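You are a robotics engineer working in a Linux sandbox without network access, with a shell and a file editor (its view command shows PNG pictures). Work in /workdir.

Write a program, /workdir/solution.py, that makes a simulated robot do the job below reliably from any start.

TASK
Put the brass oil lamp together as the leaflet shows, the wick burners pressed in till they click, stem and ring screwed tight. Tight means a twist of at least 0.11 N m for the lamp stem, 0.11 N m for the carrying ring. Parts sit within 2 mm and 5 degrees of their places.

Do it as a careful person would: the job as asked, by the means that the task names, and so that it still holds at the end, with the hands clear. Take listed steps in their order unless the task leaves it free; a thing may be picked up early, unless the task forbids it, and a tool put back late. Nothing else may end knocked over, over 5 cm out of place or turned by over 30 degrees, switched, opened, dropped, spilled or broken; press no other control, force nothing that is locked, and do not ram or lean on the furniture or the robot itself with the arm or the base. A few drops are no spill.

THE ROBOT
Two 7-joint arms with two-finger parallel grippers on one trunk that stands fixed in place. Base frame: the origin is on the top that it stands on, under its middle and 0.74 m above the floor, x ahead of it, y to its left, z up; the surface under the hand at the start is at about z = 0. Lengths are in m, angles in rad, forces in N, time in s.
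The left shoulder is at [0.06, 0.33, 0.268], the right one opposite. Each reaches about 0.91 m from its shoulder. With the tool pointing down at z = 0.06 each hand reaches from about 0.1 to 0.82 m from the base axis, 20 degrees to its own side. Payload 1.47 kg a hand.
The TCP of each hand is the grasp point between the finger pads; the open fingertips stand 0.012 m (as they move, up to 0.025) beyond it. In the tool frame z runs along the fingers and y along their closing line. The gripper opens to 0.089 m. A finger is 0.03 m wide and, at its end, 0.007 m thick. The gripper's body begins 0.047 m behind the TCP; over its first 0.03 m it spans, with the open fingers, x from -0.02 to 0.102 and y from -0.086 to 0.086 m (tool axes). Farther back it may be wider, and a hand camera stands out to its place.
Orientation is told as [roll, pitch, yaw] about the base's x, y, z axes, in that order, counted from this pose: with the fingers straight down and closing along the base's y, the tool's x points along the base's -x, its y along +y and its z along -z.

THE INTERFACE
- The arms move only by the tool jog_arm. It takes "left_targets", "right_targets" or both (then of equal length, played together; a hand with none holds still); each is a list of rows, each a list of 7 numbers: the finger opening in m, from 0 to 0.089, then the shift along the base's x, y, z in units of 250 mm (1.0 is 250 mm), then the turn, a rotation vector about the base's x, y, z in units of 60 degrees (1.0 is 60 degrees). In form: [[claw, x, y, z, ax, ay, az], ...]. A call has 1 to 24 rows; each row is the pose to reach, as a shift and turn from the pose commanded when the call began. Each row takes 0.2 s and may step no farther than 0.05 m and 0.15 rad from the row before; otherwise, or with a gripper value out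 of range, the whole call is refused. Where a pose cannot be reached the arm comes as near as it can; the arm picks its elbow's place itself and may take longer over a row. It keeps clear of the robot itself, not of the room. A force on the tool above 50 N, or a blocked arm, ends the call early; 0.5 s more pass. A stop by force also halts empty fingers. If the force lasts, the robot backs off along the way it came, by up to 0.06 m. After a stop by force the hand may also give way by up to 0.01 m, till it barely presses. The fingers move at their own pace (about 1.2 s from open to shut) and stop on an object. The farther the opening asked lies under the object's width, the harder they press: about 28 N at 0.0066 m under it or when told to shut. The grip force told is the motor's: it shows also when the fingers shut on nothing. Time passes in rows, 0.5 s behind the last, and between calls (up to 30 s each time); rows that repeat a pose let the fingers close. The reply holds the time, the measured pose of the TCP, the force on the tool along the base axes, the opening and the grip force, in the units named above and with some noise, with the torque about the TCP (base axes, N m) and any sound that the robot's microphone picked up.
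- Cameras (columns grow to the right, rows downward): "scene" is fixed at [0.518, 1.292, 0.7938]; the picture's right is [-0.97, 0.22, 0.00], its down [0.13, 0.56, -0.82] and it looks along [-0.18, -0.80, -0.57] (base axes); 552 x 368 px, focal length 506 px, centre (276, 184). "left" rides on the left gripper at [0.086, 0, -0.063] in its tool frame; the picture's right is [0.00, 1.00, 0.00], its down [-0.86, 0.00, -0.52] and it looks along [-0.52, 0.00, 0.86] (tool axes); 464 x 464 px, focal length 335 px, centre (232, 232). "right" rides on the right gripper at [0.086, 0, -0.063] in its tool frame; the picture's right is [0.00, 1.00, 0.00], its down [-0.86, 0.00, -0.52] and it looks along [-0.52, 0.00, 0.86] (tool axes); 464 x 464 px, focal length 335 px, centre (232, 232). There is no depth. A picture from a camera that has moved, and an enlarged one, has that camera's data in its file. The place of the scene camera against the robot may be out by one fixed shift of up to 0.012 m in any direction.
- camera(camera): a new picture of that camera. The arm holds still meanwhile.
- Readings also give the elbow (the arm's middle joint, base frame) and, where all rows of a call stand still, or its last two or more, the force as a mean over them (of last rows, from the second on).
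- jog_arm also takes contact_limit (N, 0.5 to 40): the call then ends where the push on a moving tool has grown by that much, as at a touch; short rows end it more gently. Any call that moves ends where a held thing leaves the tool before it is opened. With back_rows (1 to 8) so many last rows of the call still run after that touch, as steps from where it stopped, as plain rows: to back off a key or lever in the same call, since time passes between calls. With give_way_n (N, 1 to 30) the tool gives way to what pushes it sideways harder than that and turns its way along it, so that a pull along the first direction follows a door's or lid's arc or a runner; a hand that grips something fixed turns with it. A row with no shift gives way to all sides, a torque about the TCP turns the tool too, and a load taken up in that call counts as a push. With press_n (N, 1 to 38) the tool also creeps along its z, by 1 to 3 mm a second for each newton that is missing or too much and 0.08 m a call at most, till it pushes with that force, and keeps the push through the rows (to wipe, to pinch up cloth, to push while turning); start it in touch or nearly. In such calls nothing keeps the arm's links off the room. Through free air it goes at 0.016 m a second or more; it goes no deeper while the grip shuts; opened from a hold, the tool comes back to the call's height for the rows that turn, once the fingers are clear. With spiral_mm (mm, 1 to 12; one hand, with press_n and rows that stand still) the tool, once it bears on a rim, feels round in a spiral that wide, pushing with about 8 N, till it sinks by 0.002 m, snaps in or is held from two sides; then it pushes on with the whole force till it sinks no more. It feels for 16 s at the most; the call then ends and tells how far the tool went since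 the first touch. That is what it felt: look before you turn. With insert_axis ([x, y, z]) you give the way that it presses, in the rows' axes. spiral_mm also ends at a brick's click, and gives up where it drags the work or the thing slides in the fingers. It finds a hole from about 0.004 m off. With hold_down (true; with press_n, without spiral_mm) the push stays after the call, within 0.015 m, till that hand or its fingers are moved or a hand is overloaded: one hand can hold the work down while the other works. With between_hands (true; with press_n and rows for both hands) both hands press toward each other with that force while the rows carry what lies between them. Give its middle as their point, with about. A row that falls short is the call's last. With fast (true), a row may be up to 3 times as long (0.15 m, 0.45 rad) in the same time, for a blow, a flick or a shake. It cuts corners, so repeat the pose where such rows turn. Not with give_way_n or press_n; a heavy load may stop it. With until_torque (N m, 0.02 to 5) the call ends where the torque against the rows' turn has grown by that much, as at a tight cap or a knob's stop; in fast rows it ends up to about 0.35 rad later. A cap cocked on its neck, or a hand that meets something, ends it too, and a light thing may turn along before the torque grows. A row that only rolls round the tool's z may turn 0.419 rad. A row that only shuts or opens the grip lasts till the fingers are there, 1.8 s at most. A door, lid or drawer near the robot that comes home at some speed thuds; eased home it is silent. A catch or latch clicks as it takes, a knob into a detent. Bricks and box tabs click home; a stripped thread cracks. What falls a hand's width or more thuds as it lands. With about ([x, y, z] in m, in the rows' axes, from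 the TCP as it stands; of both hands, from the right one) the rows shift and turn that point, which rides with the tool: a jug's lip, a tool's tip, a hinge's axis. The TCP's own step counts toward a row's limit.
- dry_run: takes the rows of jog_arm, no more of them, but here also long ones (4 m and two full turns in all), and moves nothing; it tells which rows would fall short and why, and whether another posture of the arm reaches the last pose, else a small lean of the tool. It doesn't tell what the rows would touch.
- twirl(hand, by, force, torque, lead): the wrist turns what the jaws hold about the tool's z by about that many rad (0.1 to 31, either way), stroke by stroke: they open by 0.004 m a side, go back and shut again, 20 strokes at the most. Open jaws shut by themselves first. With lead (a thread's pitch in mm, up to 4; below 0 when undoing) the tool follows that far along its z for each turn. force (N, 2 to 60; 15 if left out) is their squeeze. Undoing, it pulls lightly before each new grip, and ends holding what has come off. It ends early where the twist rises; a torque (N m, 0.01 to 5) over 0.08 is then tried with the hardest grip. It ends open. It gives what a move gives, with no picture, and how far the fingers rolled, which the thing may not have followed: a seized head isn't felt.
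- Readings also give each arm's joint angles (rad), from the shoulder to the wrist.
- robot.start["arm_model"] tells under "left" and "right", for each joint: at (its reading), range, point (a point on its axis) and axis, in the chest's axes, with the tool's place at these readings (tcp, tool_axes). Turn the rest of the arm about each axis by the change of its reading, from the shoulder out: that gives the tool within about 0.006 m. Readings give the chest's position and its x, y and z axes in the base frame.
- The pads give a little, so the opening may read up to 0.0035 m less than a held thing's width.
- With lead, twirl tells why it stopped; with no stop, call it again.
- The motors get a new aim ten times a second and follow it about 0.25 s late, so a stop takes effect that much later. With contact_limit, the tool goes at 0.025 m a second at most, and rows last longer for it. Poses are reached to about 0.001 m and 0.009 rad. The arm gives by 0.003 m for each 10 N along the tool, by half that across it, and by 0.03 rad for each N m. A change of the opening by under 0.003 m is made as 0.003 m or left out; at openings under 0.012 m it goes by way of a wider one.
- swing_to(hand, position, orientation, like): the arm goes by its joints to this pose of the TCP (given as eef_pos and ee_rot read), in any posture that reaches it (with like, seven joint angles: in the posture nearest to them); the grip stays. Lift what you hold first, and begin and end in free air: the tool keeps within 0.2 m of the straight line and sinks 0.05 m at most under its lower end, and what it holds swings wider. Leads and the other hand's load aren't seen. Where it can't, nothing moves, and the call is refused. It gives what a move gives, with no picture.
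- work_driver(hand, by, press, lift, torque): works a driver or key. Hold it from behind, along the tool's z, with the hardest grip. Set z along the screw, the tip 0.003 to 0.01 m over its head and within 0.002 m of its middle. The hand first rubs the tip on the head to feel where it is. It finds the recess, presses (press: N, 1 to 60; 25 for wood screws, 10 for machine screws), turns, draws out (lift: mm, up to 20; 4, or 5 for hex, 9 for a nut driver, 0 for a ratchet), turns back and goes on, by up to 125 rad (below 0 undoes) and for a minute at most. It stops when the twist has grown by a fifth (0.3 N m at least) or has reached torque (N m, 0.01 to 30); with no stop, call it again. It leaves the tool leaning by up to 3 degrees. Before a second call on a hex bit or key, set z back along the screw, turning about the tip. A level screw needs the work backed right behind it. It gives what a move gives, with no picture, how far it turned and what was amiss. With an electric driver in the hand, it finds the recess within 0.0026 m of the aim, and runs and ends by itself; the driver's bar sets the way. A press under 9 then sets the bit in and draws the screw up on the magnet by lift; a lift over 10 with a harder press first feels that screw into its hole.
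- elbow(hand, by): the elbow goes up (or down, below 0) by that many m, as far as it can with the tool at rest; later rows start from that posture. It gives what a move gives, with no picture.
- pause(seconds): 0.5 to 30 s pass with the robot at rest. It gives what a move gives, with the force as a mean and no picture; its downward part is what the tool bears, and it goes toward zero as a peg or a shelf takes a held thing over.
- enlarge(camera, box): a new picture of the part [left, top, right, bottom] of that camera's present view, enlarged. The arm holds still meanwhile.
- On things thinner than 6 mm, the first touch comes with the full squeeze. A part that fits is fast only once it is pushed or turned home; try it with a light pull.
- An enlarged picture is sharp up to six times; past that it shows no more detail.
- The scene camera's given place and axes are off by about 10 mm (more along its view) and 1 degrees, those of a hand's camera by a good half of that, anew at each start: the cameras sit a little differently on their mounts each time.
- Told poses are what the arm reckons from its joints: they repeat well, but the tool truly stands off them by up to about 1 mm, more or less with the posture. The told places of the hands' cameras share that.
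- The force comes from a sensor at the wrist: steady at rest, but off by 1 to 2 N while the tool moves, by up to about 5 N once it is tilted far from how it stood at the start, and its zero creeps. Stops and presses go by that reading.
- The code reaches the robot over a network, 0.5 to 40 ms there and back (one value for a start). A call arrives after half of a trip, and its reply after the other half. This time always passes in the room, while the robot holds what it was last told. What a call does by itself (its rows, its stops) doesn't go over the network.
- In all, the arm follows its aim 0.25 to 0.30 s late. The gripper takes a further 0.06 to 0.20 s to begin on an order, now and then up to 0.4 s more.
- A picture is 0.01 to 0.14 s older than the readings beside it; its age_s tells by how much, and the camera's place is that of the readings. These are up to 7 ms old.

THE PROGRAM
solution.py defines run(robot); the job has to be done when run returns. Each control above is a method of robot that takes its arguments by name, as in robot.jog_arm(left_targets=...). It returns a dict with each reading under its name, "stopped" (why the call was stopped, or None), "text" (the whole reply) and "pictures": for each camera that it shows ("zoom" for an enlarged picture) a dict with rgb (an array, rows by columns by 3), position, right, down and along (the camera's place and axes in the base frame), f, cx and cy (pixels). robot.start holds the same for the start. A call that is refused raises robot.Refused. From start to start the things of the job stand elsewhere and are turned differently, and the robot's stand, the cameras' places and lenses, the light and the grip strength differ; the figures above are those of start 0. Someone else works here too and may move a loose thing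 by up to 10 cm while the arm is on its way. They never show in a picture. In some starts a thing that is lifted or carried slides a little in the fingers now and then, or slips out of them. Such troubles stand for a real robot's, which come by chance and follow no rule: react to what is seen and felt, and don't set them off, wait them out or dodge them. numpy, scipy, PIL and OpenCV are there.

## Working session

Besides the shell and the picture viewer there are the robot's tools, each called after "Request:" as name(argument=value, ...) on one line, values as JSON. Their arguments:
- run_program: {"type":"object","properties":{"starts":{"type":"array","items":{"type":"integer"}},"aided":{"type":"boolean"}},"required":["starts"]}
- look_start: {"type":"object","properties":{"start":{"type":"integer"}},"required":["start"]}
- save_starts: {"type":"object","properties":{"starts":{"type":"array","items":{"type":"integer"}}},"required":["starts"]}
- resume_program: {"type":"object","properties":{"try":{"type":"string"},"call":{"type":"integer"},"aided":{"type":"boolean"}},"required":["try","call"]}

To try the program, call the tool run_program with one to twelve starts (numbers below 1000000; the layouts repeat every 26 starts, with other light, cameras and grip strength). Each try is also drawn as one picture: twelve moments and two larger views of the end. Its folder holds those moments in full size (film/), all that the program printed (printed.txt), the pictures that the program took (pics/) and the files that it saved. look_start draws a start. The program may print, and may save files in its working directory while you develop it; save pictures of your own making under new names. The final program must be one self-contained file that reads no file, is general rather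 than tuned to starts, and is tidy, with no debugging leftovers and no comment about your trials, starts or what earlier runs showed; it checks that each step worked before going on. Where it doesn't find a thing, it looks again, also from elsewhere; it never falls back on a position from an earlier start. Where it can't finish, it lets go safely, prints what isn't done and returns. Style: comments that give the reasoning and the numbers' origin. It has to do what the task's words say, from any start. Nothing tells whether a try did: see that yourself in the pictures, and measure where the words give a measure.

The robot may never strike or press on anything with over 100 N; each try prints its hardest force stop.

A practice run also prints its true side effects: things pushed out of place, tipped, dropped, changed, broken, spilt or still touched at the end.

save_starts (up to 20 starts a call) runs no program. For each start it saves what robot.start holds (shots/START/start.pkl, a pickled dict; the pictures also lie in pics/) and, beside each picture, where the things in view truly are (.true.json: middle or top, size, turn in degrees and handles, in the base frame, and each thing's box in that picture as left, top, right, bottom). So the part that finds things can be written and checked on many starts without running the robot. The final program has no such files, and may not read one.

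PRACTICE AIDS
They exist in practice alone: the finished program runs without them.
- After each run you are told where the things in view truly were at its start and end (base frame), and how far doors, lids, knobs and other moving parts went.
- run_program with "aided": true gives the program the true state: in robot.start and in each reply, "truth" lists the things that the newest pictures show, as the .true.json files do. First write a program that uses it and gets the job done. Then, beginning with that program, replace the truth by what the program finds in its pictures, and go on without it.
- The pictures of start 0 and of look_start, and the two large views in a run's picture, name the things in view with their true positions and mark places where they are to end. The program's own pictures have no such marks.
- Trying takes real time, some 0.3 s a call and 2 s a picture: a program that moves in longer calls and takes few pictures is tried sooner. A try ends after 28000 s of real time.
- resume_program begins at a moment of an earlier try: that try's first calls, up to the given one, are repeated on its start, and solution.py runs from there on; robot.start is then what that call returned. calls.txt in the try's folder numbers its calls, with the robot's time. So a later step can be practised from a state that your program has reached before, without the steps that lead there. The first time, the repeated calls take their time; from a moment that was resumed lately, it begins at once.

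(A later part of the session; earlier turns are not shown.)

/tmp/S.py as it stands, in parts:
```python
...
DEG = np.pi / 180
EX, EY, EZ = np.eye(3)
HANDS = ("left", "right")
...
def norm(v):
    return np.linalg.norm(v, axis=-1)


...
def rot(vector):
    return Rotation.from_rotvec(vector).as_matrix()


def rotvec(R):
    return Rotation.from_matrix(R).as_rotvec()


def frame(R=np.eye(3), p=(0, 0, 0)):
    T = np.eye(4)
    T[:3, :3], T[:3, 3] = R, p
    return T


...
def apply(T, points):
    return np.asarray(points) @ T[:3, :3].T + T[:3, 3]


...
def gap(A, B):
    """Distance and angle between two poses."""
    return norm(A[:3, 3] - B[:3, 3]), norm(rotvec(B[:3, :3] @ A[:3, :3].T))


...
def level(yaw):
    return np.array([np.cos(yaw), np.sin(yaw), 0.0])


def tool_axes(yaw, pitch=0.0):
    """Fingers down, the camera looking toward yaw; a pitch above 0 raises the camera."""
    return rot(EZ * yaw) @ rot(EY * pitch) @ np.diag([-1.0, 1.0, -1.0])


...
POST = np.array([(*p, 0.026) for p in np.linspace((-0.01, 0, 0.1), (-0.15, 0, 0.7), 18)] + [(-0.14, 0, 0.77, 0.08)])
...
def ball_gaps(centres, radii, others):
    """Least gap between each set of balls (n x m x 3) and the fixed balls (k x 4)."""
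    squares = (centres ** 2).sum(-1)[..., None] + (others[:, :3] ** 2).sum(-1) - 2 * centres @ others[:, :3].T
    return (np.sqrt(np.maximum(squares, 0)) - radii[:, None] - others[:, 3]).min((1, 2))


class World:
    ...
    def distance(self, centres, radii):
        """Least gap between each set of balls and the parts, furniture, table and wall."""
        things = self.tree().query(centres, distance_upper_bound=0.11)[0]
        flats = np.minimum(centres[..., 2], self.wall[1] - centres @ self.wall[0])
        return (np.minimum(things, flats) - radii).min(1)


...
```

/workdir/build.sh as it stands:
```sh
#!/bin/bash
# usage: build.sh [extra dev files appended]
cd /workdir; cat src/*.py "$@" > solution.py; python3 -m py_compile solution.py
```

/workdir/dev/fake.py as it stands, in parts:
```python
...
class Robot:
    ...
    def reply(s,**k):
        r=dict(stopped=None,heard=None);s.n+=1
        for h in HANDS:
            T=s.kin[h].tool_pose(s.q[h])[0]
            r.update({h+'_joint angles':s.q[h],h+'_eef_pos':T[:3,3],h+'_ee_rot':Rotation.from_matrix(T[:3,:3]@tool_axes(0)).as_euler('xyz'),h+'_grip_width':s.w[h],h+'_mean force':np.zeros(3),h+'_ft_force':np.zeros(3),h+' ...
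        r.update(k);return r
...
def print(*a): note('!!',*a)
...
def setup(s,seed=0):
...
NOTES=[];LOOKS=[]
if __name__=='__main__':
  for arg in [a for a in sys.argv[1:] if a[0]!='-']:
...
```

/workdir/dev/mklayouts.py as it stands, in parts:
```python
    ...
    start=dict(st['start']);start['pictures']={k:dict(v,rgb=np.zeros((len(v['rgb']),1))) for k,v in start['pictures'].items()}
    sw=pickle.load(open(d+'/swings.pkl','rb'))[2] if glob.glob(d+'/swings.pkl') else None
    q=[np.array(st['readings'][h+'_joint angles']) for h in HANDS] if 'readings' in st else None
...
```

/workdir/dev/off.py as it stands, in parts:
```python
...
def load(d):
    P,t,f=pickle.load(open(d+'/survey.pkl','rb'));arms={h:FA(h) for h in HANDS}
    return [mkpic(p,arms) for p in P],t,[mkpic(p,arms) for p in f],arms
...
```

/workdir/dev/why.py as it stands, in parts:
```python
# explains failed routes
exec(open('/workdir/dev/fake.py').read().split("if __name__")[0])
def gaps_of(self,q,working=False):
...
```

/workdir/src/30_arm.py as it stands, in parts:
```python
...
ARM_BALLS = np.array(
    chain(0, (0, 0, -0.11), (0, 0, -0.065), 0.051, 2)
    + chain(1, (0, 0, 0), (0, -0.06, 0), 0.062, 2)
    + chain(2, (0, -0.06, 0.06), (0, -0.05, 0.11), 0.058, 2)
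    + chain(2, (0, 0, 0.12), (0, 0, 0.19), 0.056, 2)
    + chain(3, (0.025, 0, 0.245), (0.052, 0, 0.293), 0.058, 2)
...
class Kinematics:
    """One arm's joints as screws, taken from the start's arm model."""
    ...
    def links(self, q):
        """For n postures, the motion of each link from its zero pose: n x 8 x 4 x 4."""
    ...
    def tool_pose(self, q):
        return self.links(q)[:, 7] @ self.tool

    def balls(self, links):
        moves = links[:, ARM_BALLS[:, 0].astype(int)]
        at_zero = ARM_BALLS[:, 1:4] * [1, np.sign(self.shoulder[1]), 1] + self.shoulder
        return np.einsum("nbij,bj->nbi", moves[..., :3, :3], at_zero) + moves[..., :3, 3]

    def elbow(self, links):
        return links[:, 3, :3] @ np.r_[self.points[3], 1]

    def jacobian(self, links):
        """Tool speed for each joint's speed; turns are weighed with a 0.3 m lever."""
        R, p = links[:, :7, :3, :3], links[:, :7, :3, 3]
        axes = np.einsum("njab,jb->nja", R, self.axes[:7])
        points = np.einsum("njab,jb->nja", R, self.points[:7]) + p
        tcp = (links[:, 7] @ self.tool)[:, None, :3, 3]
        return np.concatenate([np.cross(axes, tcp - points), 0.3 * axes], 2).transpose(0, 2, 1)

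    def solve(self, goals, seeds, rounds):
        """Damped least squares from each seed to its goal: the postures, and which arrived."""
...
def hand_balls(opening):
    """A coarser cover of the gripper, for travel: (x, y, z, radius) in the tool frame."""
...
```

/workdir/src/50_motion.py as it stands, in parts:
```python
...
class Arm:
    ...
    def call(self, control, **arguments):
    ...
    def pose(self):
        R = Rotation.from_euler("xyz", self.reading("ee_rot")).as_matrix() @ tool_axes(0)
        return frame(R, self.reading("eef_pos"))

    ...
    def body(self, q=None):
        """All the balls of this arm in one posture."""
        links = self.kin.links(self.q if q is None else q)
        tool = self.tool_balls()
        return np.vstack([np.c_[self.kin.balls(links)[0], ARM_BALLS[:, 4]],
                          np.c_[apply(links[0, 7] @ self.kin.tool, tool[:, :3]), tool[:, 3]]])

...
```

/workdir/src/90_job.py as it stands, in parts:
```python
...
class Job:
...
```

Request:
run_program(starts=[0,1,7,12,16,22,25,9], aided=true)

```text
start 0: the program ran to its end; ended at 400 s after 253 calls; force stops 0; side effects: lamp burner is still touched; picture: runs/028_start0/film.png
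truly, at the start (base frame, m): lamp foot middle [0.357, 0.227, 0.026], turned -168.0 degrees; glazed bead middle [0.336, 0.41, 0.016], turned -163.0 degrees; oil font middle [0.274, -0.008, 0.023], turned -44.0 degrees; font lid middle [0.602, 0.316, 0.015], turned 62.0 degrees; light shield middle [0.311, 0.548, 0.02], turned 49.0 degrees; lamp stem middle [0.562, 0.407, 0.113], turned -135.0 degrees; wick burner middle [0.174, 0.233, 0.007], turned 62.0 degrees; wick burner middle [0.111, 0.183, 0.007], turned -103.0 degrees; wick burner middle [0.047, 0.116, 0.007], turned -46.0 degrees; carrying ring middle [0.178, 0.291, 0.006], turned -25.0 degrees; leaflet middle [0.597, 0.074, 0.133], turned -129.0 degrees
truly, at the end (base frame, m): lamp foot middle [0.357, 0.227, 0.026], turned -168.0 degrees; glazed bead middle [0.336, 0.41, 0.016], turned -163.0 degrees; oil font middle [0.274, -0.008, 0.023], turned -44.0 degrees; font lid middle [0.602, 0.316, 0.015], turned 62.0 degrees; light shield middle [0.311, 0.548, 0.02], turned 49.0 degrees; lamp stem middle [0.562, 0.407, 0.113], turned -135.0 degrees; wick burner middle [0.555, 0.077, 0.267], turned -171.0 degrees; wick burner middle [0.204, -0.201, 0.007], turned 0.0 degrees; carrying ring middle [0.178, 0.291, 0.006], turned -25.0 degrees; leaflet middle [0.597, 0.074, 0.133], turned -129.0 degrees
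ring the right arm refused swing_to: it found no way there; nothing moved
ring the right arm refused swing_to: it found no way there; nothing moved
burner 1 moved
burner 2 the right arm refused swing_to: it found no way there; nothing moved
burner 2 the wick burner was not found
burner 3 moved

start 1: the program ran to its end; ended at 166 s after 85 calls; force stops 0; side effects: none; picture: runs/028_start1/film.png
truly, at the start (base frame, m): lamp foot middle [0.17, 0.163, 0.026], turned -2.0 degrees; oil font middle [0.301, -0.076, 0.025], turned -86.0 degrees; font lid middle [0.293, 0.295, 0.015], turned 163.0 degrees; light shield middle [0.276, 0.493, 0.025], turned 53.0 degrees; lamp stem middle [0.21, 0.485, 0.113], turned -90.0 degrees; wick burner middle [0.056, 0.072, 0.007], turned 116.0 degrees; wick burner middle [0.148, -0.22, 0.007], turned 121.0 degrees; wick burner middle [0.062, -0.134, 0.007], turned -151.0 degrees; carrying ring middle [0.043, 0.169, 0.006], turned 17.0 degrees; leaflet middle [0.465, 0.278, 0.133], turned -93.0 degrees
truly, at the end (base frame, m): lamp foot middle [0.268, 0.152, 0.026], turned -2.0 degrees; oil font middle [0.301, -0.076, 0.025], turned -86.0 degrees; font lid middle [0.293, 0.295, 0.015], turned 163.0 degrees; light shield middle [0.276, 0.493, 0.025], turned 53.0 degrees; lamp stem middle [0.21, 0.485, 0.113], turned -90.0 degrees; wick burner middle [0.318, -0.281, 0.007], turned -150.0 degrees; wick burner middle [0.062, -0.134, 0.007], turned -151.0 degrees; carrying ring middle [0.479, -0.059, 0.006], turned -119.0 degrees
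ring moved
bead no plan
burner 1 moved
burner 2 moved

start 7: the program ran to its end; ended at 189 s after 99 calls; force stops 0; side effects: none; picture: runs/028_start7/film.png
truly, at the start (base frame, m): lamp foot middle [0.228, 0.225, 0.026], turned -136.0 degrees; glazed bead middle [0.373, 0.234, 0.016], turned -35.0 degrees; oil font middle [0.328, 0.012, 0.041], turned -146.0 degrees; light shield middle [0.502, 0.516, 0.02], turned -95.0 degrees; lamp stem middle [0.31, 0.485, 0.113], turned -90.0 degrees; wick burner middle [0.182, -0.148, 0.007], turned -4.0 degrees; wick burner middle [0.088, 0.192, 0.007], turned 56.0 degrees; wick burner middle [0.372, -0.219, 0.007], turned 3.0 degrees; carrying ring middle [0.198, -0.081, 0.015], turned 65.0 degrees; leaflet middle [0.558, 0.224, 0.133], turned -89.0 degrees
truly, at the end (base frame, m): lamp foot middle [0.228, 0.225, 0.026], turned -136.0 degrees; glazed bead middle [0.373, 0.234, 0.016], turned -35.0 degrees; oil font middle [0.328, 0.012, 0.041], turned -146.0 degrees; font lid middle [0.521, -0.139, 0.015], turned 161.0 degrees; light shield middle [0.502, 0.516, 0.02], turned -95.0 degrees; lamp stem middle [0.31, 0.485, 0.113], turned -90.0 degrees; wick burner middle [0.182, -0.148, 0.007], turned -4.0 degrees; wick burner middle [0.438, -0.081, 0.007], turned -150.0 degrees; wick burner middle [0.372, -0.219, 0.007], turned 3.0 degrees; carrying ring middle [0.198, -0.081, 0.015], turned 65.0 degrees; leaflet middle [0.558, 0.224, 0.133], turned -89.0 degrees
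lid moved
burner 1 moved

start 12: the program ran to its end; ended at 113 s after 71 calls; force stops 0; side effects: none; picture: runs/028_start12/film.png
truly, at the start (base frame, m): lamp foot middle [0.426, 0.176, 0.026], turned -25.0 degrees; glazed bead middle [0.443, 0.497, 0.016], turned -46.0 degrees; oil font middle [0.1, -0.108, 0.025], turned -50.0 degrees; font lid middle [0.291, 0.32, 0.015], turned 85.0 degrees; light shield middle [0.249, 0.421, 0.02], turned 109.0 degrees; lamp stem middle [0.562, 0.407, 0.113], turned -135.0 degrees; wick burner middle [0.27, 0.149, 0.007], turned 5.0 degrees; wick burner middle [0.356, 0.016, 0.007], turned 162.0 degrees; carrying ring middle [0.154, 0.086, 0.022], turned 27.0 degrees; leaflet middle [0.553, -0.006, 0.133], turned -135.0 degrees
truly, at the end (base frame, m): lamp foot middle [0.426, 0.176, 0.026], turned -25.0 degrees; glazed bead middle [0.443, 0.497, 0.016], turned -46.0 degrees; oil font middle [0.242, -0.214, 0.025], turned 15.0 degrees; font lid middle [0.291, 0.32, 0.015], turned 85.0 degrees; light shield middle [0.249, 0.421, 0.02], turned 109.0 degrees; lamp stem middle [0.562, 0.407, 0.113], turned -135.0 degrees; wick burner middle [0.27, 0.149, 0.007], turned 5.0 degrees; wick burner middle [0.072, 0.247, 0.007], turned 179.0 degrees; wick burner middle [0.356, 0.016, 0.007], turned 162.0 degrees; carrying ring middle [0.154, 0.086, 0.022], turned 27.0 degrees
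font moved
burner 3 the right arm refused swing_to: it found no way there; nothing moved
burner 3 the right arm refused swing_to: it found no way there; nothing moved

start 16: the program ran to its end; ended at 206 s after 111 calls; force stops 0; side effects: lamp ring is still touched; picture: runs/028_start16/film.png
truly, at the start (base frame, m): lamp foot middle [0.19, -0.176, 0.026], turned -141.0 degrees; glazed bead middle [0.181, 0.106, 0.016], turned 47.0 degrees; oil font middle [0.392, -0.408, 0.026], turned 9.0 degrees; font lid middle [0.16, -0.014, 0.015], turned 47.0 degrees; light shield middle [0.37, 0.141, 0.02], turned 94.0 degrees; lamp stem middle [0.31, 0.085, 0.113], turned -90.0 degrees; wick burner middle [0.352, -0.245, 0.007], turned 174.0 degrees; wick burner middle [0.416, -0.315, 0.007], turned 180.0 degrees; leaflet middle [0.576, -0.196, 0.133], turned -91.0 degrees
truly, at the end (base frame, m): lamp foot middle [0.128, -0.208, 0.026], turned -141.0 degrees; glazed bead middle [0.181, 0.106, 0.016], turned 47.0 degrees; oil font middle [0.392, -0.408, 0.026], turned 9.0 degrees; font lid middle [0.16, -0.014, 0.015], turned 47.0 degrees; light shield middle [0.37, 0.141, 0.02], turned 94.0 degrees; lamp stem middle [0.31, 0.085, 0.113], turned -90.0 degrees; wick burner middle [0.352, -0.245, 0.007], turned 174.0 degrees; wick burner middle [0.188, -0.614, 0.007], turned 102.0 degrees; wick burner middle [0.416, -0.315, 0.007], turned 180.0 degrees; carrying ring middle [0.499, -0.531, 0.308], turned -89.0 degrees; leaflet middle [0.576, -0.196, 0.133], turned -91.0 degrees
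ring the right arm refused swing_to: it found no way there; nothing moved
ring the carrying ring was not found

start 22: the program ran to its end; ended at 159 s after 87 calls; force stops 0; side effects: none; picture: runs/028_start22/film.png
truly, at the start (base frame, m): lamp foot middle [0.252, 0.297, 0.026], turned 173.0 degrees; glazed bead middle [0.583, 0.314, 0.016], turned -179.0 degrees; oil font middle [0.101, -0.086, 0.025], turned 165.0 degrees; font lid middle [0.419, 0.209, 0.015], turned 23.0 degrees; light shield middle [0.362, 0.39, 0.02], turned -131.0 degrees; lamp stem middle [0.562, 0.407, 0.113], turned -135.0 degrees; wick burner middle [0.366, 0.008, 0.007], turned 144.0 degrees; wick burner middle [-0.019, 0.207, 0.007], turned -169.0 degrees; wick burner middle [0.368, 0.127, 0.007], turned 28.0 degrees; carrying ring middle [0.052, 0.103, 0.006], turned 74.0 degrees; leaflet middle [0.52, -0.058, 0.133], turned -137.0 degrees
truly, at the end (base frame, m): lamp foot middle [0.252, 0.297, 0.026], turned 173.0 degrees; glazed bead middle [0.583, 0.314, 0.016], turned -179.0 degrees; oil font middle [0.194, -0.188, 0.025], turned -150.0 degrees; light shield middle [0.362, 0.39, 0.02], turned -131.0 degrees; lamp stem middle [0.562, 0.407, 0.113], turned -135.0 degrees; wick burner middle [0.366, 0.008, 0.007], turned 144.0 degrees; wick burner middle [0.342, 0.059, 0.007], turned 0.0 degrees; wick burner middle [0.368, 0.127, 0.007], turned 28.0 degrees; carrying ring middle [0.22, -0.101, 0.006], turned -30.0 degrees; leaflet middle [0.52, -0.058, 0.133], turned -137.0 degrees
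font moved
ring moved
burner 3 moved

start 25: the program ran to its end; ended at 49 s after 26 calls; force stops 0; side effects: none; picture: runs/028_start25/film.png
truly, at the start (base frame, m): lamp foot middle [0.468, 0.186, 0.026], turned 123.0 degrees; glazed bead middle [0.5, 0.414, 0.026], turned -54.0 degrees; oil font middle [0.301, 0.014, 0.025], turned -85.0 degrees; font lid middle [0.327, 0.301, 0.015], turned -143.0 degrees; light shield middle [0.389, 0.431, 0.02], turned -39.0 degrees; lamp stem middle [0.562, 0.407, 0.113], turned -135.0 degrees; wick burner middle [0.019, 0.136, 0.007], turned -89.0 degrees; carrying ring middle [0.13, -0.104, 0.006], turned 0.0 degrees; leaflet middle [0.556, -0.028, 0.133], turned -135.0 degrees
truly, at the end (base frame, m): lamp foot middle [0.468, 0.186, 0.026], turned 123.0 degrees; glazed bead middle [0.5, 0.414, 0.026], turned -54.0 degrees; oil font middle [0.301, 0.014, 0.025], turned -85.0 degrees; font lid middle [0.327, 0.301, 0.015], turned -143.0 degrees; light shield middle [0.389, 0.431, 0.02], turned -39.0 degrees; lamp stem middle [0.562, 0.407, 0.113], turned -135.0 degrees; wick burner middle [0.019, 0.136, 0.007], turned -89.0 degrees; wick burner middle [0.263, -0.215, 0.007], turned 60.0 degrees; carrying ring middle [0.13, -0.104, 0.006], turned 0.0 degrees; leaflet middle [0.556, -0.028, 0.133], turned -135.0 degrees
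burner 1 moved

start 9: the program ran to its end; ended at 55 s after 29 calls; force stops 0; side effects: none; picture: runs/028_start9/film.png
truly, at the start (base frame, m): lamp foot middle [0.239, 0.251, 0.026], turned 17.0 degrees; glazed bead middle [0.464, 0.408, 0.016], turned -152.0 degrees; oil font middle [0.409, -0.078, 0.025], turned 8.0 degrees; font lid middle [0.223, 0.53, 0.021], turned -126.0 degrees; light shield middle [0.233, 0.571, 0.025], turned -180.0 degrees; lamp stem middle [0.31, 0.485, 0.113], turned -90.0 degrees; wick burner middle [0.186, 0.122, 0.007], turned 132.0 degrees; carrying ring middle [0.31, 0.09, 0.006], turned -174.0 degrees; leaflet middle [0.597, 0.158, 0.133], turned -92.0 degrees
truly, at the end (base frame, m): lamp foot middle [0.239, 0.251, 0.026], turned 17.0 degrees; glazed bead middle [0.464, 0.408, 0.016], turned -152.0 degrees; oil font middle [0.409, -0.078, 0.025], turned 8.0 degrees; font lid middle [0.223, 0.53, 0.021], turned -126.0 degrees; light shield middle [0.233, 0.571, 0.025], turned -180.0 degrees; lamp stem middle [0.31, 0.485, 0.113], turned -90.0 degrees; wick burner middle [0.186, 0.122, 0.007], turned 132.0 degrees; wick burner middle [0.536, -0.202, 0.007], turned 180.0 degrees; carrying ring middle [0.31, 0.09, 0.006], turned -174.0 degrees; leaflet middle [0.597, 0.158, 0.133], turned -92.0 degrees
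burner 2 moved
```

```bash
cd /workdir && export OMP_NUM_THREADS=1 OPENBLAS_NUM_THREADS=1; cat > dev/sw2.py <<'E'
exec(open('/workdir/dev/fake.py').read().split("if __name__")[0]);print=_print
for d in sys.argv[1:]:
    m,c,SW=pickle.load(open(d+'/swings.pkl','rb'));K={h:Kinematics(m[h],np.array(c)) for h in HANDS};last=None
    for s in SW:
        k=K[s['hand']];o=K[HANDS[1-HANDS.index(s['hand'])]]
        def B(k,q,w=.05):
            l=k.links(q);t=hand_balls(w);return np.vstack([np.c_[k.balls(l)[0],ARM_BALLS[:,4]],np.c_[apply(l[0,7]@k.tool,t[:,:3]),t[:,3]]])
        def G(q):
            b=B(k,q,s['w'])[4:];return f"tcp{k.tool_pose(q)[0,:3,3]} el{k.elbow(k.links(q))[0]} post{ball_gaps(b[None,:,:3],b[:,3],POST)[0]*1e3:.0f} oth{ball_gaps(b[None,:,:3],b[:,3],B(o,s['oq']))[0]*1e3:.0f}"
        if s['q1'] is None:
            if last!=s['n']: print(d[-7:],s['n'],s['hand'][0],'REF',s['q0'].round(1),G(s['q0']))
            print('       ->',s['like'].round(1),G(s['like']));last=s['n']
        elif s['control']=='swing_to' and norm(B(k,s['q1'])-B(k,s['like'])).max()>0.015: print(d[-7:],s['n'],'DEV',s['like'].round(1),s['q1'].round(1))
        elif s['control']=='jog_arm':
            q=s['q0'];T0,T1=k.tool_pose(q)[0],k.tool_pose(s['q1'])[0]
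            if gap(T0,T1)[1]>1: continue
            for f in np.linspace(0,1,6)[1:]: q=k.solve(frame(rot(f*rotvec(T1[:3,:3]@T0[:3,:3].T))@T0[:3,:3],(T0+f*(T1-T0))[:3,3]),q,10)[0][0]
            e=norm(B(k,q)-B(k,s['q1'])).max()
            if e>0.012: print(d[-7:],s['n'],f'JOG {e*1e3:.0f}mm over {gap(T0,T1)[0]*1e3:.0f} dt{s["dt"]:.1f}',s['q0'].round(1),s['q1'].round(1))
E
python3 -W ignore dev/sw2.py runs/028_* | cut -c1-190
```

```text
_start0 3 DEV [ 1.4 -1.2 -0.6  2.  -0.6  2.1 -0.6] [ 1.4 -1.1 -0.6  2.  -0.6  2.1 -0.6]
_start0 9 r REF [0.9 0.7 0.3 1.4 0.3 1.1 1.3] tcp[0.24 0.27 0.13] el[ 0.19 -0.14  0.46] post193 oth92
       -> [ 1.3  0.9  0.1  1.1 -0.1  1.2  0.3] tcp[0.19 0.32 0.1 ] el[ 0.12 -0.08  0.42] post132 oth16
_start0 10 r REF [1.1 0.8 0.2 1.3 0.1 1.1 0.8] tcp[0.22 0.29 0.11] el[ 0.16 -0.11  0.44] post181 oth43
       -> [ 1.3  0.9  0.1  1.1 -0.1  1.2  0.3] tcp[0.19 0.32 0.1 ] el[ 0.12 -0.08  0.42] post132 oth16
_start0 11 r REF [1.2 0.8 0.2 1.2 0.  1.2 0.5] tcp[0.21 0.31 0.1 ] el[ 0.14 -0.1   0.43] post160 oth39
       -> [ 1.3  0.9  0.1  1.1 -0.1  1.2  0.3] tcp[0.19 0.32 0.1 ] el[ 0.12 -0.08  0.42] post132 oth16
       -> [ 1.3  0.9  0.1  1.1 -0.1  1.2  0.3] tcp[0.19 0.32 0.1 ] el[ 0.12 -0.08  0.42] post132 oth16
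_start0 12 r REF [ 1.2  0.8  0.2  1.2 -0.1  1.2  0.4] tcp[0.2  0.31 0.1 ] el[ 0.14 -0.09  0.43] post150 oth32
       -> [ 1.3  0.9  0.1  1.1 -0.1  1.2  0.3] tcp[0.19 0.32 0.1 ] el[ 0.12 -0.08  0.42] post132 oth16
_start0 13 r REF [ 1.2  0.8  0.2  1.2 -0.1  1.2  0.4] tcp[0.2  0.32 0.1 ] el[ 0.13 -0.09  0.42] post146 oth25
       -> [ 1.3  0.9  0.1  1.1 -0.1  1.2  0.3] tcp[0.19 0.32 0.1 ] el[ 0.12 -0.08  0.42] post132 oth16
_start0 19 r REF [0.9 0.7 0.2 1.4 0.4 1.1 1.3] tcp[0.24 0.27 0.13] el[ 0.18 -0.14  0.46] post192 oth93
       -> [ 1.4  0.9  0.   1.1 -0.   1.2  0.2] tcp[0.19 0.32 0.1 ] el[ 0.11 -0.08  0.42] post126 oth16
_start0 20 r REF [1.1 0.8 0.1 1.3 0.2 1.1 0.8] tcp[0.22 0.29 0.11] el[ 0.15 -0.11  0.44] post178 oth43
       -> [ 1.4  0.9  0.   1.1 -0.   1.2  0.2] tcp[0.19 0.32 0.1 ] el[ 0.11 -0.08  0.42] post126 oth16
_start0 21 r REF [1.2 0.8 0.1 1.2 0.1 1.2 0.5] tcp[0.2  0.31 0.1 ] el[ 0.14 -0.09  0.43] post152 oth39
       -> [ 1.4  0.9  0.   1.1 -0.   1.2  0.2] tcp[0.19 0.32 0.1 ] el[ 0.11 -0.08  0.42] post126 oth16
       -> [ 1.4  0.9  0.   1.1 -0.   1.2  0.2] tcp[0.19 0.32 0.1 ] el[ 0.11 -0.08  0.42] post126 oth16
_start0 22 r REF [1.3 0.8 0.  1.2 0.1 1.2 0.4] tcp[0.2  0.31 0.1 ] el[ 0.12 -0.09  0.43] post137 oth32
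       -> [ 1.4  0.9  0.   1.1 -0.   1.2  0.2] tcp[0.19 0.32 0.1 ] el[ 0.11 -0.08  0.42] post126 oth16
_start0 23 r REF [1.3 0.8 0.  1.2 0.  1.2 0.3] tcp[0.19 0.32 0.1 ] el[ 0.12 -0.08  0.42] post132 oth24
       -> [ 1.4  0.9  0.   1.1 -0.   1.2  0.2] tcp[0.19 0.32 0.1 ] el[ 0.11 -0.08  0.42] post126 oth16
_start0 66 r REF [ 1.2  0.  -0.3  2.  -0.7  0.1  0.3] tcp[0.43 0.19 0.38] el[ 0.1  -0.28  0.56] post228 oth46
       -> [ 1.5  0.3 -0.9  2.1 -1.8 -0.5  0.1] tcp[0.36 0.13 0.21] el[ 0.11 -0.22  0.54] post223 oth202
       -> [ 1.3  0.1 -0.6  2.1 -1.3 -0.2  0.2] tcp[0.41 0.2  0.31] el[ 0.11 -0.25  0.55] post230 oth75
_start0 68 r REF [ 1.2  0.1 -0.6  1.9 -1.3  0.3  0.5] tcp[0.6  0.05 0.39] el[ 0.11 -0.27  0.55] post226 oth377
       -> [ 2.3  0.4 -1.8  2.5 -2.7 -0.9 -1.4] tcp[ 0.25 -0.18  0.12] el[ 0.02 -0.21  0.54] post162 oth340
       -> [ 1.8  0.3 -1.2  2.2 -2.  -0.3 -0.4] tcp[0.44 0.04 0.17] el[ 0.09 -0.22  0.54] post216 oth287
_start0 69 r REF [ 1.4  0.2 -0.8  2.  -1.6  0.   0. ] tcp[0.53 0.08 0.28] el[ 0.11 -0.25  0.55] post230 oth306
       -> [ 1.8  0.3 -1.2  2.2 -2.  -0.3 -0.4] tcp[0.44 0.04 0.17] el[ 0.09 -0.22  0.54] post216 oth287
_start0 92 DEV [-0.4 -1.4  1.   2.6  0.3  1.8 -0.5] [-0.4 -1.4  1.   2.6  0.2  1.8 -0.5]
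_start0 93 DEV [-0.4 -0.9  1.2  2.2  0.6  1.2 -2.2] [-0.3 -0.8  1.2  2.2  0.5  1.2 -2.1]
_start0 106 DEV [ 2.1 -0.9 -1.5  1.7 -0.6  1.5  1.8] [ 2.1 -0.8 -1.5  1.8 -0.5  1.5  1.7]
_start0 108 DEV [ 1.7 -1.1 -1.3  2.3 -0.8  1.4  2.2] [ 1.7 -1.  -1.3  2.3 -0.7  1.4  2.2]
_start0 146 l REF [ 1.3 -0.1  0.2  2.1  0.2  1.1  1.9] tcp[ 0.04 -0.13  0.26] el[0.06 0.31 0.56] post48 oth49
       -> [ 1.5 -1.1 -1.5  3.   1.1  1.4  1.6] tcp[0.14 0.09 0.37] el[0.1  0.59 0.41] post161 oth142
_start0 147 l REF [ 1.4 -0.6 -0.7  2.5  0.7  1.3  1.7] tcp[0.16 0.02 0.29] el[0.07 0.46 0.53] post130 oth48
       -> [ 1.5 -1.1 -1.5  3.   1.1  1.4  1.6] tcp[0.14 0.09 0.37] el[0.1  0.59 0.41] post161 oth142
_start0 148 l REF [ 1.5 -0.8 -1.1  2.8  0.9  1.3  1.6] tcp[0.15 0.06 0.32] el[0.09 0.53 0.48] post150 oth68
       -> [ 1.5 -1.1 -1.5  3.   1.1  1.4  1.6] tcp[0.14 0.09 0.37] el[0.1  0.59 0.41] post161 oth141
_start0 148 DEV [ 0.9 -0.2 -1.4  2.4  0.3  1.2  1.8] [ 0.9 -0.2 -1.4  2.4  0.4  1.3  1.7]
_start0 164 DEV [ 1.1 -1.3  0.6  2.1  0.3  2.3 -2.6] [ 1.3 -1.2  0.7  2.1  0.3  2.3 -2.4]
_start0 204 DEV [ 1.2 -0.9 -0.3  2.2  0.   1.5  3. ] [ 1.1 -0.9 -0.3  2.2  0.1  1.5  2.9]
_start0 213 DEV [ 0.1 -0.8  1.1  2.6 -1.5 -0.6  2. ] [ 0.1 -0.7  1.1  2.6 -1.5 -0.5  2. ]
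_start1 3 DEV [-2.5 -0.8  0.5  2.1  0.3  1.8 -0.5] [-2.4 -0.8  0.4  2.1  0.3  1.8 -0.4]
_start1 40 DEV [ 2.1 -1.2 -0.6  2.  -0.6  2.1 -2.2] [ 2.1 -1.1 -0.6  2.  -0.6  2.1 -2.2]
_start1 68 DEV [ 2.1 -1.2 -0.6  2.  -0.6  2.1 -0.6] [ 2.  -1.1 -0.6  2.  -0.6  2.1 -0.7]
start12 10 DEV [ 0.   0.7  1.5  2.3 -0.9  1.   1.7] [ 0.   0.6  1.5  2.3 -0.8  1.   1.7]
start12 22 DEV [ 0.1 -1.6 -0.4  2.5 -0.9  2.6 -0.2] [-0.1 -1.5 -0.5  2.5 -0.9  2.4 -0.4]
start12 33 DEV [ 1.9 -1.1 -1.   2.9 -0.5  1.5  0.9] [ 1.8 -1.  -0.9  2.9 -0.4  1.5  0.8]
start12 36 DEV [ 1.4 -1.2 -0.6  2.  -0.6  2.1 -0.6] [ 1.4 -1.1 -0.6  2.  -0.6  2.1 -0.6]
start12 38 r REF [-0.  -1.5 -0.2  2.6 -0.7  2.4 -0.4] tcp[-0.   -0.48  0.31] el[-0.23 -0.33  0.34] post189 oth465
       -> [ 0.6 -0.9  0.3  2.8 -1.2  2.5 -0.7] tcp[ 0.16 -0.44  0.48] el[-0.1  -0.43  0.5 ] post218 oth419
start12 39 r REF [ 0.3 -1.2  0.   2.7 -1.   2.4 -0.6] tcp[ 0.06 -0.51  0.39] el[-0.18 -0.4   0.43] post207 oth485
       -> [ 0.6 -0.9  0.3  2.8 -1.2  2.5 -0.7] tcp[ 0.16 -0.44  0.48] el[-0.1  -0.43  0.5 ] post218 oth419
start12 42 r REF [ 0.3  0.4  1.4  2.4 -2.1  1.   0.3] tcp[0.15 0.22 0.19] el[ 0.15 -0.25  0.54] post17 oth46
       -> [ 0.1  1.3  1.4  2.3 -2.5  0.8  1.4] tcp[0.07 0.24 0.1 ] el[ 0.34 -0.24  0.33] post47 oth24
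start12 43 r REF [ 0.2  0.8  1.4  2.4 -2.3  0.9  0.9] tcp[0.11 0.23 0.13] el[ 0.27 -0.24  0.46] post34 oth26
       -> [ 0.1  1.3  1.4  2.3 -2.5  0.8  1.4] tcp[0.07 0.24 0.1 ] el[ 0.34 -0.24  0.33] post47 oth24
start12 44 r REF [ 0.2  1.   1.4  2.3 -2.4  0.8  1.1] tcp[0.09 0.23 0.11] el[ 0.31 -0.24  0.41] post42 oth22
       -> [ 0.1  1.3  1.4  2.3 -2.5  0.8  1.4] tcp[0.07 0.24 0.1 ] el[ 0.34 -0.24  0.33] post47 oth24
start12 48 DEV [ 1.4 -1.2 -0.6  2.  -0.6  2.1 -0.6] [ 1.4 -1.1 -0.6  2.  -0.6  2.1 -0.6]
start12 56 r REF [ 0.   0.5  1.4  2.5 -1.9  0.3  0.9] tcp[0.07 0.15 0.11] el[ 0.2  -0.27  0.52] post34 oth77
       -> [ 0.4  0.7  1.1  2.2 -2.6  0.4  2.1] tcp[0.07 0.24 0.1 ] el[ 0.22 -0.21  0.48] post48 oth23
start12 57 r REF [ 0.2  0.6  1.2  2.3 -2.3  0.3  1.5] tcp[0.07 0.19 0.11] el[ 0.21 -0.24  0.51] post43 oth43
       -> [ 0.4  0.7  1.1  2.2 -2.6  0.4  2.1] tcp[0.07 0.24 0.1 ] el[ 0.22 -0.21  0.48] post48 oth23
start12 58 r REF [ 0.3  0.6  1.2  2.3 -2.4  0.4  1.7] tcp[0.07 0.22 0.11] el[ 0.23 -0.23  0.49] post47 oth33
       -> [ 0.4  0.7  1.1  2.2 -2.6  0.4  2.1] tcp[0.07 0.24 0.1 ] el[ 0.22 -0.21  0.48] post48 oth23
       -> [ 0.4  0.7  1.1  2.2 -2.6  0.4  2.1] tcp[0.07 0.24 0.1 ] el[ 0.22 -0.21  0.48] post48 oth23
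start12 59 r REF [ 0.3  0.7  1.2  2.3 -2.5  0.4  1.8] tcp[0.07 0.23 0.1 ] el[ 0.24 -0.22  0.48] post48 oth27
       -> [ 0.4  0.7  1.1  2.2 -2.6  0.4  2.1] tcp[0.07 0.24 0.1 ] el[ 0.22 -0.21  0.48] post48 oth23
start12 60 r REF [ 0.3  0.7  1.1  2.2 -2.5  0.4  1.9] tcp[0.07 0.23 0.1 ] el[ 0.24 -0.21  0.48] post48 oth25
       -> [ 0.4  0.7  1.1  2.2 -2.6  0.4  2.1] tcp[0.07 0.24 0.1 ] el[ 0.22 -0.21  0.48] post48 oth23
start16 5 DEV [-2.  -0.8  0.8  2.8  0.7  1.5  0. ] [-2.  -0.7  0.8  2.8  0.6  1.5  0.1]
start16 20 DEV [ 1.4 -1.2 -0.6  2.  -0.6  2.1 -0.6] [ 1.4 -1.1 -0.6  2.  -0.6  2.1 -0.6]
start16 21 r REF [-0.2 -0.7 -0.5  2.9  2.9 -0.7  1.1] tcp[ 0.18 -0.43  0.12] el[-0.1  -0.32  0.52] post190 oth463
       -> [ 0.1 -0.6 -0.4  2.6  1.5  0.3  0.3] tcp[ 0.51 -0.47  0.36] el[-0.06 -0.36  0.54] post200 oth472
start16 22 r REF [-0.1 -0.7 -0.5  2.7  2.2 -0.2  0.7] tcp[ 0.34 -0.57  0.22] el[-0.08 -0.34  0.53] post197 oth467
       -> [ 0.1 -0.6 -0.4  2.6  1.5  0.3  0.3] tcp[ 0.51 -0.47  0.36] el[-0.06 -0.36  0.54] post200 oth472
start16 23 r REF [-0.1 -0.7 -0.5  2.7  2.2 -0.2  0.7] tcp[ 0.34 -0.57  0.22] el[-0.08 -0.34  0.53] post197 oth421
       -> [ 0.4 -0.4 -0.2  2.4  1.2 -0.1 -0. ] tcp[ 0.58 -0.3   0.45] el[-0.   -0.37  0.56] post211 oth441
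start16 24 r REF [ 0.2 -0.5 -0.3  2.5  1.7 -0.2  0.4] tcp[ 0.49 -0.5   0.34] el[-0.04 -0.37  0.54] post204 oth432
       -> [ 0.4 -0.4 -0.2  2.4  1.2 -0.1 -0. ] tcp[ 0.58 -0.3   0.45] el[-0.   -0.37  0.56] post211 oth441
start16 76 DEV [ 1.1 -0.9 -0.6  2.7 -0.2  1.4  1.1] [ 1.  -0.9 -0.6  2.7 -0.2  1.4  1.1]
start22 13 r REF [-0.3 -1.1 -0.   2.2 -0.4  2.  -0.7] tcp[ 0.13 -0.46  0.45] el[-0.17 -0.26  0.44] post172 oth110
       -> [ 0.4 -0.7  0.1  2.1  0.   1.7 -0.1] tcp[ 0.29 -0.2   0.41] el[-0.07 -0.38  0.53] post212 oth-37
start22 14 r REF [ 0.1 -0.9  0.   2.2 -0.2  1.9 -0.4] tcp[ 0.25 -0.36  0.43] el[-0.14 -0.34  0.49] post197 oth99
       -> [ 0.4 -0.7  0.1  2.1  0.   1.7 -0.1] tcp[ 0.29 -0.2   0.41] el[-0.07 -0.38  0.53] post212 oth-37
start22 15 r REF [ 0.2 -0.8  0.1  2.1 -0.1  1.8 -0.2] tcp[ 0.28 -0.28  0.42] el[-0.11 -0.36  0.51] post204 oth24
       -> [ 0.4 -0.7  0.1  2.1  0.   1.7 -0.1] tcp[ 0.29 -0.2   0.41] el[-0.07 -0.38  0.53] post212 oth-38
start22 41 DEV [ 1.4 -1.2 -0.6  2.  -0.6  2.1 -0.6] [ 1.4 -1.1 -0.6  2.  -0.6  2.1 -0.6]
start22 62 DEV [-2.8 -0.7  0.3  2.1  0.2  1.8 -0.3] [-2.7 -0.7  0.3  2.1  0.2  1.7 -0.2]
start25 3 DEV [ 1.4 -1.2 -0.6  2.  -0.6  2.1 -0.6] [ 1.4 -1.1 -0.6  2.  -0.6  2.1 -0.7]
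_start7 5 DEV [ 0.7 -0.9 -0.5  2.6 -0.2  1.6  0.8] [ 0.7 -0.9 -0.5  2.6 -0.2  1.6  0.8]
_start7 7 DEV [ 0.5 -0.9 -0.6  2.8 -0.7  1.4  2.4] [ 0.4 -0.9 -0.5  2.8 -0.6  1.3  2.4]
_start7 29 DEV [ 1.4 -1.2 -0.6  2.  -0.6  2.1 -0.6] [ 1.4 -1.1 -0.6  2.  -0.6  2.1 -0.6]
_start7 38 DEV [ 1.5 -1.1 -1.   2.2 -0.9  1.7  0.4] [ 1.5 -1.  -1.   2.2 -0.8  1.6  0.4]
_start7 63 l REF [ 0.  -0.9 -1.   2.7  2.4 -1.2 -1.3] tcp[0.09 0.5  0.13] el[-0.16  0.39  0.46] post196 oth394
       -> [ 0.4 -0.9 -1.   2.7  1.6 -0.  -0.1] tcp[0.43 0.56 0.25] el[-0.12  0.46  0.47] post217 oth417
_start7 64 l REF [ 0.2 -0.9 -1.   2.7  2.  -0.6 -0.7] tcp[0.25 0.61 0.15] el[-0.14  0.43  0.47] post205 oth405
       -> [ 0.4 -0.9 -1.   2.7  1.6 -0.  -0.1] tcp[0.43 0.56 0.25] el[-0.12  0.46  0.47] post217 oth417
_start7 73 DEV [ 1.4 -1.2 -0.6  2.  -0.6  2.1 -0.6] [ 1.4 -1.1 -0.6  2.  -0.6  2.1 -0.6]
_start9 10 DEV [ 0.1  1.2  1.8  2.6  1.9 -1.3  0.6] [ 0.1  1.2  1.8  2.6  1.9 -1.2  0.6]
_start9 21 r REF [ 0.1  1.1  2.   2.5  2.1 -1.3  0.5] tcp[ 0.11 -0.03  0.16] el[ 0.31 -0.27  0.41] post56 oth187
       -> [-0.2  0.5  1.4  2.4  1.  -0.4  1.1] tcp[0.36 0.15 0.2 ] el[ 0.21 -0.31  0.53] post195 oth181
```

```bash
cd /workdir && export OMP_NUM_THREADS=1 OPENBLAS_NUM_THREADS=1; cat > dev/sw3.py <<'E'
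exec(open('/workdir/dev/fake.py').read().split("if __name__")[0]);print=_print
rows=[];tags=[];Arm.choose_parkings=lambda s:0
for d in sys.argv[1:]:
    job=setup(int(d.split('start')[1])%26);SW=pickle.load(open(d+'/swings.pkl','rb'))[2]
    for i,s in enumerate(SW):
        if s['control']!='swing_to': continue
        a=job.arms[HANDS.index(s['hand'])];k=a.kin;a.readings[a.hand+'_grip_width']=s['w']
        q=np.linspace(s['q0'],s['like'],12);B=np.array([a.body(x) for x in q]);link=np.r_[ARM_BALLS[:,0],[7]*13];T=k.tool_pose(q);p=T[:,:3,3]
        def gp(m,n): return (norm(B[:,m,None,:3]-B[:,None,n,:3])-B[0,m,3][:,None]-B[0,n,3]).min()
        R=rotvec(T[-1,:3,:3]@T[0,:3,:3].T);dev=max(norm(rotvec(t[:3,:3]@(rot(R*f)@T[0,:3,:3]).T)) for t,f in zip(T,np.linspace(0,1,12)))
        sv=np.linalg.svd(k.jacobian(k.links(q)),compute_uv=False)[:,-1]
        rows.append([s['q1'] is None,ball_gaps(B[:,4:,:3],B[0,4:,3],a.other.body(s['oq'])).min()*1e3,ball_gaps(B[:,4:,:3],B[0,4:,3],POST).min()*1e3,gp(link>=5,link<=2)*1e3,gp(link==7,(link==3)|(link==4))*1e3,gp(link==7,link==5)*1e3,job.world.distance(B[:,4:,:3],B[0,4:,3]).min()*1e3,sv.min()*1e3,sv[-1]*1e3,-dev/DEG,-np.arccos(-T[:,2,2]).max()/DEG,(k.elbow(k.links(q))[-1,2]-p[-1,2])*1e3]);tags.append((d[-2:],s['n'],round(s['w']*1e3)))
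rows=np.array(rows);ok=rows[rows[:,0]==0]
print('oth post self12 self34 self5 world sv svg -dev -tilt el',len(ok));print(np.sort(ok[:,1:],0)[[0,2,8]].round().astype(int))
seen={}
for r,t in zip(rows,tags):
    if r[0] and r[1]>26: seen[t]=r
for t,r in seen.items(): print(t,r[1:].round().astype(int))
E
python3 -W ignore dev/sw3.py runs/028_* runs/023_*| cut -c1-190
```

```text
Traceback (most recent call last):
  File "/workdir/dev/sw3.py", line 4, in <module>
    job=setup(int(d.split('start')[1])%26);SW=pickle.load(open(d+'/swings.pkl','rb'))[2]
                                                          ~~~~^^^^^^^^^^^^^^^^^^^^^^
FileNotFoundError: [Errno 2] No such file or directory: 'runs/023_start11/swings.pkl'
```

```bash
cd /workdir && export OMP_NUM_THREADS=1 OPENBLAS_NUM_THREADS=1; python3 -W ignore dev/sw3.py runs/028_* runs/024_* runs/026_*| cut -c1-190
```

```text
oth post self12 self34 self5 world sv svg -dev -tilt el 1605
[[  10  -21   10   10    8    2    1    7 -179 -161 -566]
 [  15   14   17   34   24    6    5   16 -175 -159 -552]
 [  16   21   20   41   30   16   15   34 -171 -138 -349]]
('t0', 66, 14) [ 33 228 199 192  51  97   6   6  -2 -60 241]
('t0', 68, 14) [275 216 190 186  50  48  11  29  -3 -64 371]
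('t0', 69, 14) [275 216 190 186  54  48  11  29  -1 -57 371]
('t0', 146, 89) [  26   48   27  167   51  183   78   78  -22 -129   36]
('t0', 147, 89) [  48  130   27  167   51  183   78   78   -4 -129   36]
('t0', 148, 89) [  68  150   27  167   51  183   78   78   -1 -129   36]
('12', 38, 43) [ 419  189   42   59   39   36   94   94   -7 -105   18]
('12', 39, 43) [ 419  207   78   59   39   36   94   94   -2 -105   18]
('16', 21, 15) [463 190  20 151  48  56  27  48  -3 -69 180]
('16', 22, 15) [467 197  89 188  49 146  26  48   0 -69 180]
('16', 23, 15) [421 197  89 188  49  70   3  20  -7 -71 105]
('16', 24, 15) [432 204 115 192  51  70   1  20  -2 -71 105]
('t7', 63, 16) [394 196  64 100  53  48   8  15 -18 -67 224]
('t7', 64, 16) [405 205  91 164  55  48   8  15  -5 -67 224]
('t9', 21, 14) [141  55  80  82  44  31  49  56 -13 -50 328]
('15', 95, 89) [134 200  80  87  49 241 160 160  -4 -50 -34]
('16', 196, 89) [270 166 104  94  48 235 132 168  -2 -10 -34]
('16', 197, 89) [270 166 104  94  48 235 149 168  -1 -10 -34]
('t2', 144, 89) [  34   40  142  147   51  239   88   88  -13 -138 -318]
('23', 65, 89) [275 221  32 112  48 212 123 180  -3 -14 -34]
('23', 66, 89) [325 227  32 112  51 212 150 180  -1 -11 -34]
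('23', 112, 89) [164 155  94  79  43 234 125 171  -6 -40 -39]
('23', 113, 89) [163 153  94  79  43 234 147 171  -1 -20 -39]
```

```bash
cd /workdir && sed -n 18,26p runs/028_start16/calls.txt; cat > dev/e5.py <<'E'
@guarded
def run(robot):
    import types
    L=_pk.load(open('/workdir/dev/layouts.pkl','rb'))[16];job=Job(types.SimpleNamespace(start=L['start']))
    for a in job.arms: a.robot=robot;a.readings.update(robot.start)
    a=job.arms[1];a.asked=.006
    SW=_pk.load(open('/workdir/runs/028_start16/swings.pkl','rb'))[2];ref=[s for s in SW if s['q1'] is None];q0=a.q;print(q0,a.width)
    def sw(q,**k):
        T=a.kin.tool_pose(q)[0]
        try: a.call('swing_to',hand='right',position=T[:3,3].tolist(),orientation=Rotation.from_matrix(T[:3,:3]@tool_axes(0)).as_euler('xyz').tolist(),like=q.tolist());return f'ok{np.abs(a.q-q).max():.2f}'
        except NoWay as e: return 'REF'
    g=ref[1]['like']
    print([(round(f,1),sw(q0+f*(g-q0))) for f in np.arange(.1,2.01,.1)])
    print([(round(f,1),sw(q0+f*(g-q0))) for f in np.arange(1.9,-.01,-.2)])
E
./build.sh dev/log.py dev/e5.py
```

```text
18 29.6 s jog_arm
19 31.5 s jog_arm
20 34.2 s swing_to
21 36.0 s swing_to
22 38.2 s swing_to
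23 40.2 s swing_to
24 43.3 s swing_to
25 45.4 s swing_to
26 45.4 s enlarge
```

Request:
resume_program(try="028_start16", call=21)

```text
start 16: the program ran to its end; ended at 63 s after 30 calls; force stops 0; side effects: lamp ring is still touched; picture: runs/029_start16/film.png
truly, at the start (base frame, m): lamp foot middle [0.19, -0.176, 0.026], turned -141.0 degrees; glazed bead middle [0.181, 0.106, 0.016], turned 47.0 degrees; oil font middle [0.392, -0.408, 0.026], turned 9.0 degrees; font lid middle [0.16, -0.014, 0.015], turned 47.0 degrees; light shield middle [0.37, 0.141, 0.02], turned 94.0 degrees; lamp stem middle [0.31, 0.085, 0.113], turned -90.0 degrees; wick burner middle [0.352, -0.245, 0.007], turned 174.0 degrees; wick burner middle [0.416, -0.315, 0.007], turned 180.0 degrees; leaflet middle [0.576, -0.196, 0.133], turned -91.0 degrees
truly, at the end (base frame, m): lamp foot middle [0.19, -0.176, 0.026], turned -141.0 degrees; glazed bead middle [0.181, 0.106, 0.016], turned 47.0 degrees; oil font middle [0.392, -0.408, 0.026], turned 9.0 degrees; font lid middle [0.16, -0.014, 0.015], turned 47.0 degrees; light shield middle [0.37, 0.141, 0.02], turned 94.0 degrees; lamp stem middle [0.31, 0.085, 0.113], turned -90.0 degrees; wick burner middle [0.352, -0.245, 0.007], turned 174.0 degrees; wick burner middle [0.188, -0.614, 0.007], turned 102.0 degrees; wick burner middle [0.416, -0.315, 0.007], turned 180.0 degrees; carrying ring middle [0.364, -0.576, 0.192], turned -124.0 degrees
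[-0.075 -0.658 -0.45   2.724  2.192 -0.234  0.721] 0.0152
[(np.float64(0.1), 'ok0.02'), (np.float64(0.2), 'ok0.01'), (np.float64(0.3), 'ok0.01'), (np.float64(0.4), 'ok0.02'), (np.float64(0.5), 'ok0.01'), (np.float64(0.6), 'ok0.02'), (np.float64(0.7), 'ok0.03'), (np.float64(0.8), 'ok0.01'), (np.float64(0.9), 'ok0.01'), (np.float64(1.0), 'ok0.01'), (np.float64(1.1), 'ok0.01'), (np.float64(1.2), 'ok0.02'), (np.float64(1.3), 'ok0.02'), (np.float64(1.4), 'ok0.02'), (np.float64(1.5), 'ok0.02'), (np.float64(1.6), 'ok0.03'), (np.float64(1.7), 'ok0.03'), (np.float64(1.8), 'ok0.00'), (np.float64(1.9), 'ok0.01'), (np.float64(2.0), 'ok0.01')]
[(np.float64(1.9), 'ok0.01'), (np.float64(1.7), 'ok0.00'), (np.float64(1.5), 'ok0.01'), (np.float64(1.3), 'ok0.01'), (np.float64(1.1), 'ok0.01'), (np.float64(0.9), 'ok0.02'), (np.float64(0.7), 'ok0.01'), (np.float64(0.5), 'ok0.01'), (np.float64(0.3), 'ok0.03'), (np.float64(0.1), 'ok0.05')]
```

```bash
cd /workdir && cat > dev/e5.py <<'E'
@guarded
def run(robot):
    import types
    L=_pk.load(open('/workdir/dev/layouts.pkl','rb'))[12];job=Job(types.SimpleNamespace(start=L['start']))
    for a in job.arms: a.robot=robot;a.readings.update(robot.start)
    a=job.arms[1];base=job.world.bases[0];print(a.q,a.pose[:3,3],a.other.q)
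    def dry(poses,w):
        H=a.pose;rows=[[w,*((T-H)[:3,3]/.25).tolist(),*(rotvec(T[:3,:3]@H[:3,:3].T)/(60*DEG)).tolist()] for T in poses]
        return robot.dry_run(right_targets=rows)
    t0=_t.time()
    r=dry([frame(tool_axes(0),base+level(-1.2)*x+.03*EZ) for x in np.arange(.2,.08,-.01)],.03);print({k:v for k,v in r.items() if k not in('pictures',)},_t.time()-t0)
E
./build.sh dev/log.py dev/e5.py; grep -n "^#5[0-7]" runs/028_start12/log.txt | cut -c1-80
```

```text
62:#50 t99/110 r swing_to -> [423.3 -95.7 315.6] F [-0.1 -0.4 -0.2] M [0.07 0.01
63:#51 t100/111 r swing_to -> [ 29.1 211.7 120. ] F [0.2 0.5 1.2] M [-0.08  0.11
64:#52 r enlarge
67:#53 t102/113 r jog_arm 2x w0.043 [0. 0. 0.] [0. 0. 0.] -> [ 29.8 211.5 119.3]
68:#54 t105/115 r swing_to -> [107.2 188.2 149.6] F [ 0.1 -0.1  1.3] M [-0.05  0
69:#55 t108/117 r swing_to -> [ 66.6 151.6 114.6] F [-0.1  0.   1.3] M [-0.12  0
71:#56 t109/118 r swing_to -> [ 71.9 195.1 111.9] F [-0.7 -0.4  1.3] M [-0.12 -0
73:#57 t110/119 r swing_to -> [ 73.2 217.1 105.9] F [-0.4 -0.3  1.3] M [-0.13 -0
```

Request:
resume_program(try="028_start12", call=53)

```text
start 12: the program ran to its end; ended at 104 s after 1 calls; force stops 0; side effects: none; picture: runs/030_start12/film.png
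truly, at the start (base frame, m): lamp foot middle [0.426, 0.176, 0.026], turned -25.0 degrees; glazed bead middle [0.443, 0.497, 0.016], turned -46.0 degrees; oil font middle [0.1, -0.108, 0.025], turned -50.0 degrees; font lid middle [0.291, 0.32, 0.015], turned 85.0 degrees; light shield middle [0.249, 0.421, 0.02], turned 109.0 degrees; lamp stem middle [0.562, 0.407, 0.113], turned -135.0 degrees; wick burner middle [0.27, 0.149, 0.007], turned 5.0 degrees; wick burner middle [0.356, 0.016, 0.007], turned 162.0 degrees; carrying ring middle [0.154, 0.086, 0.022], turned 27.0 degrees; leaflet middle [0.553, -0.006, 0.133], turned -135.0 degrees
truly, at the end (base frame, m): lamp foot middle [0.426, 0.176, 0.026], turned -25.0 degrees; glazed bead middle [0.443, 0.497, 0.016], turned -46.0 degrees; oil font middle [0.242, -0.214, 0.025], turned 15.0 degrees; font lid middle [0.291, 0.32, 0.015], turned 85.0 degrees; light shield middle [0.249, 0.421, 0.02], turned 109.0 degrees; lamp stem middle [0.562, 0.407, 0.113], turned -135.0 degrees; wick burner middle [0.27, 0.149, 0.007], turned 5.0 degrees; wick burner middle [0.072, 0.247, 0.007], turned 179.0 degrees; wick burner middle [0.356, 0.016, 0.007], turned 162.0 degrees; carrying ring middle [0.154, 0.086, 0.022], turned 27.0 degrees
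[ 0.763  0.529  1.105  2.079 -1.234  0.974 -1.25 ] [0.0286 0.2121 0.1195] [ 1.353 -1.133 -0.583  2.03  -0.609  2.082 -0.642]
{'stopped': None, 'text': "right hand would fall short: row 8, 9, 10, 11, 12 (row 8: the arm would meet the robot's body; short by 0.012 m and 0.0 rad; no clear posture reaches the last pose from here)", 'right hand would fall short': "row 8, 9, 10, 11, 12 (row 8: the arm would meet the robot's body; short by 0.012 m and 0.0 rad; no clear posture reaches the last pose from here)"} 1.3190505504608154
```

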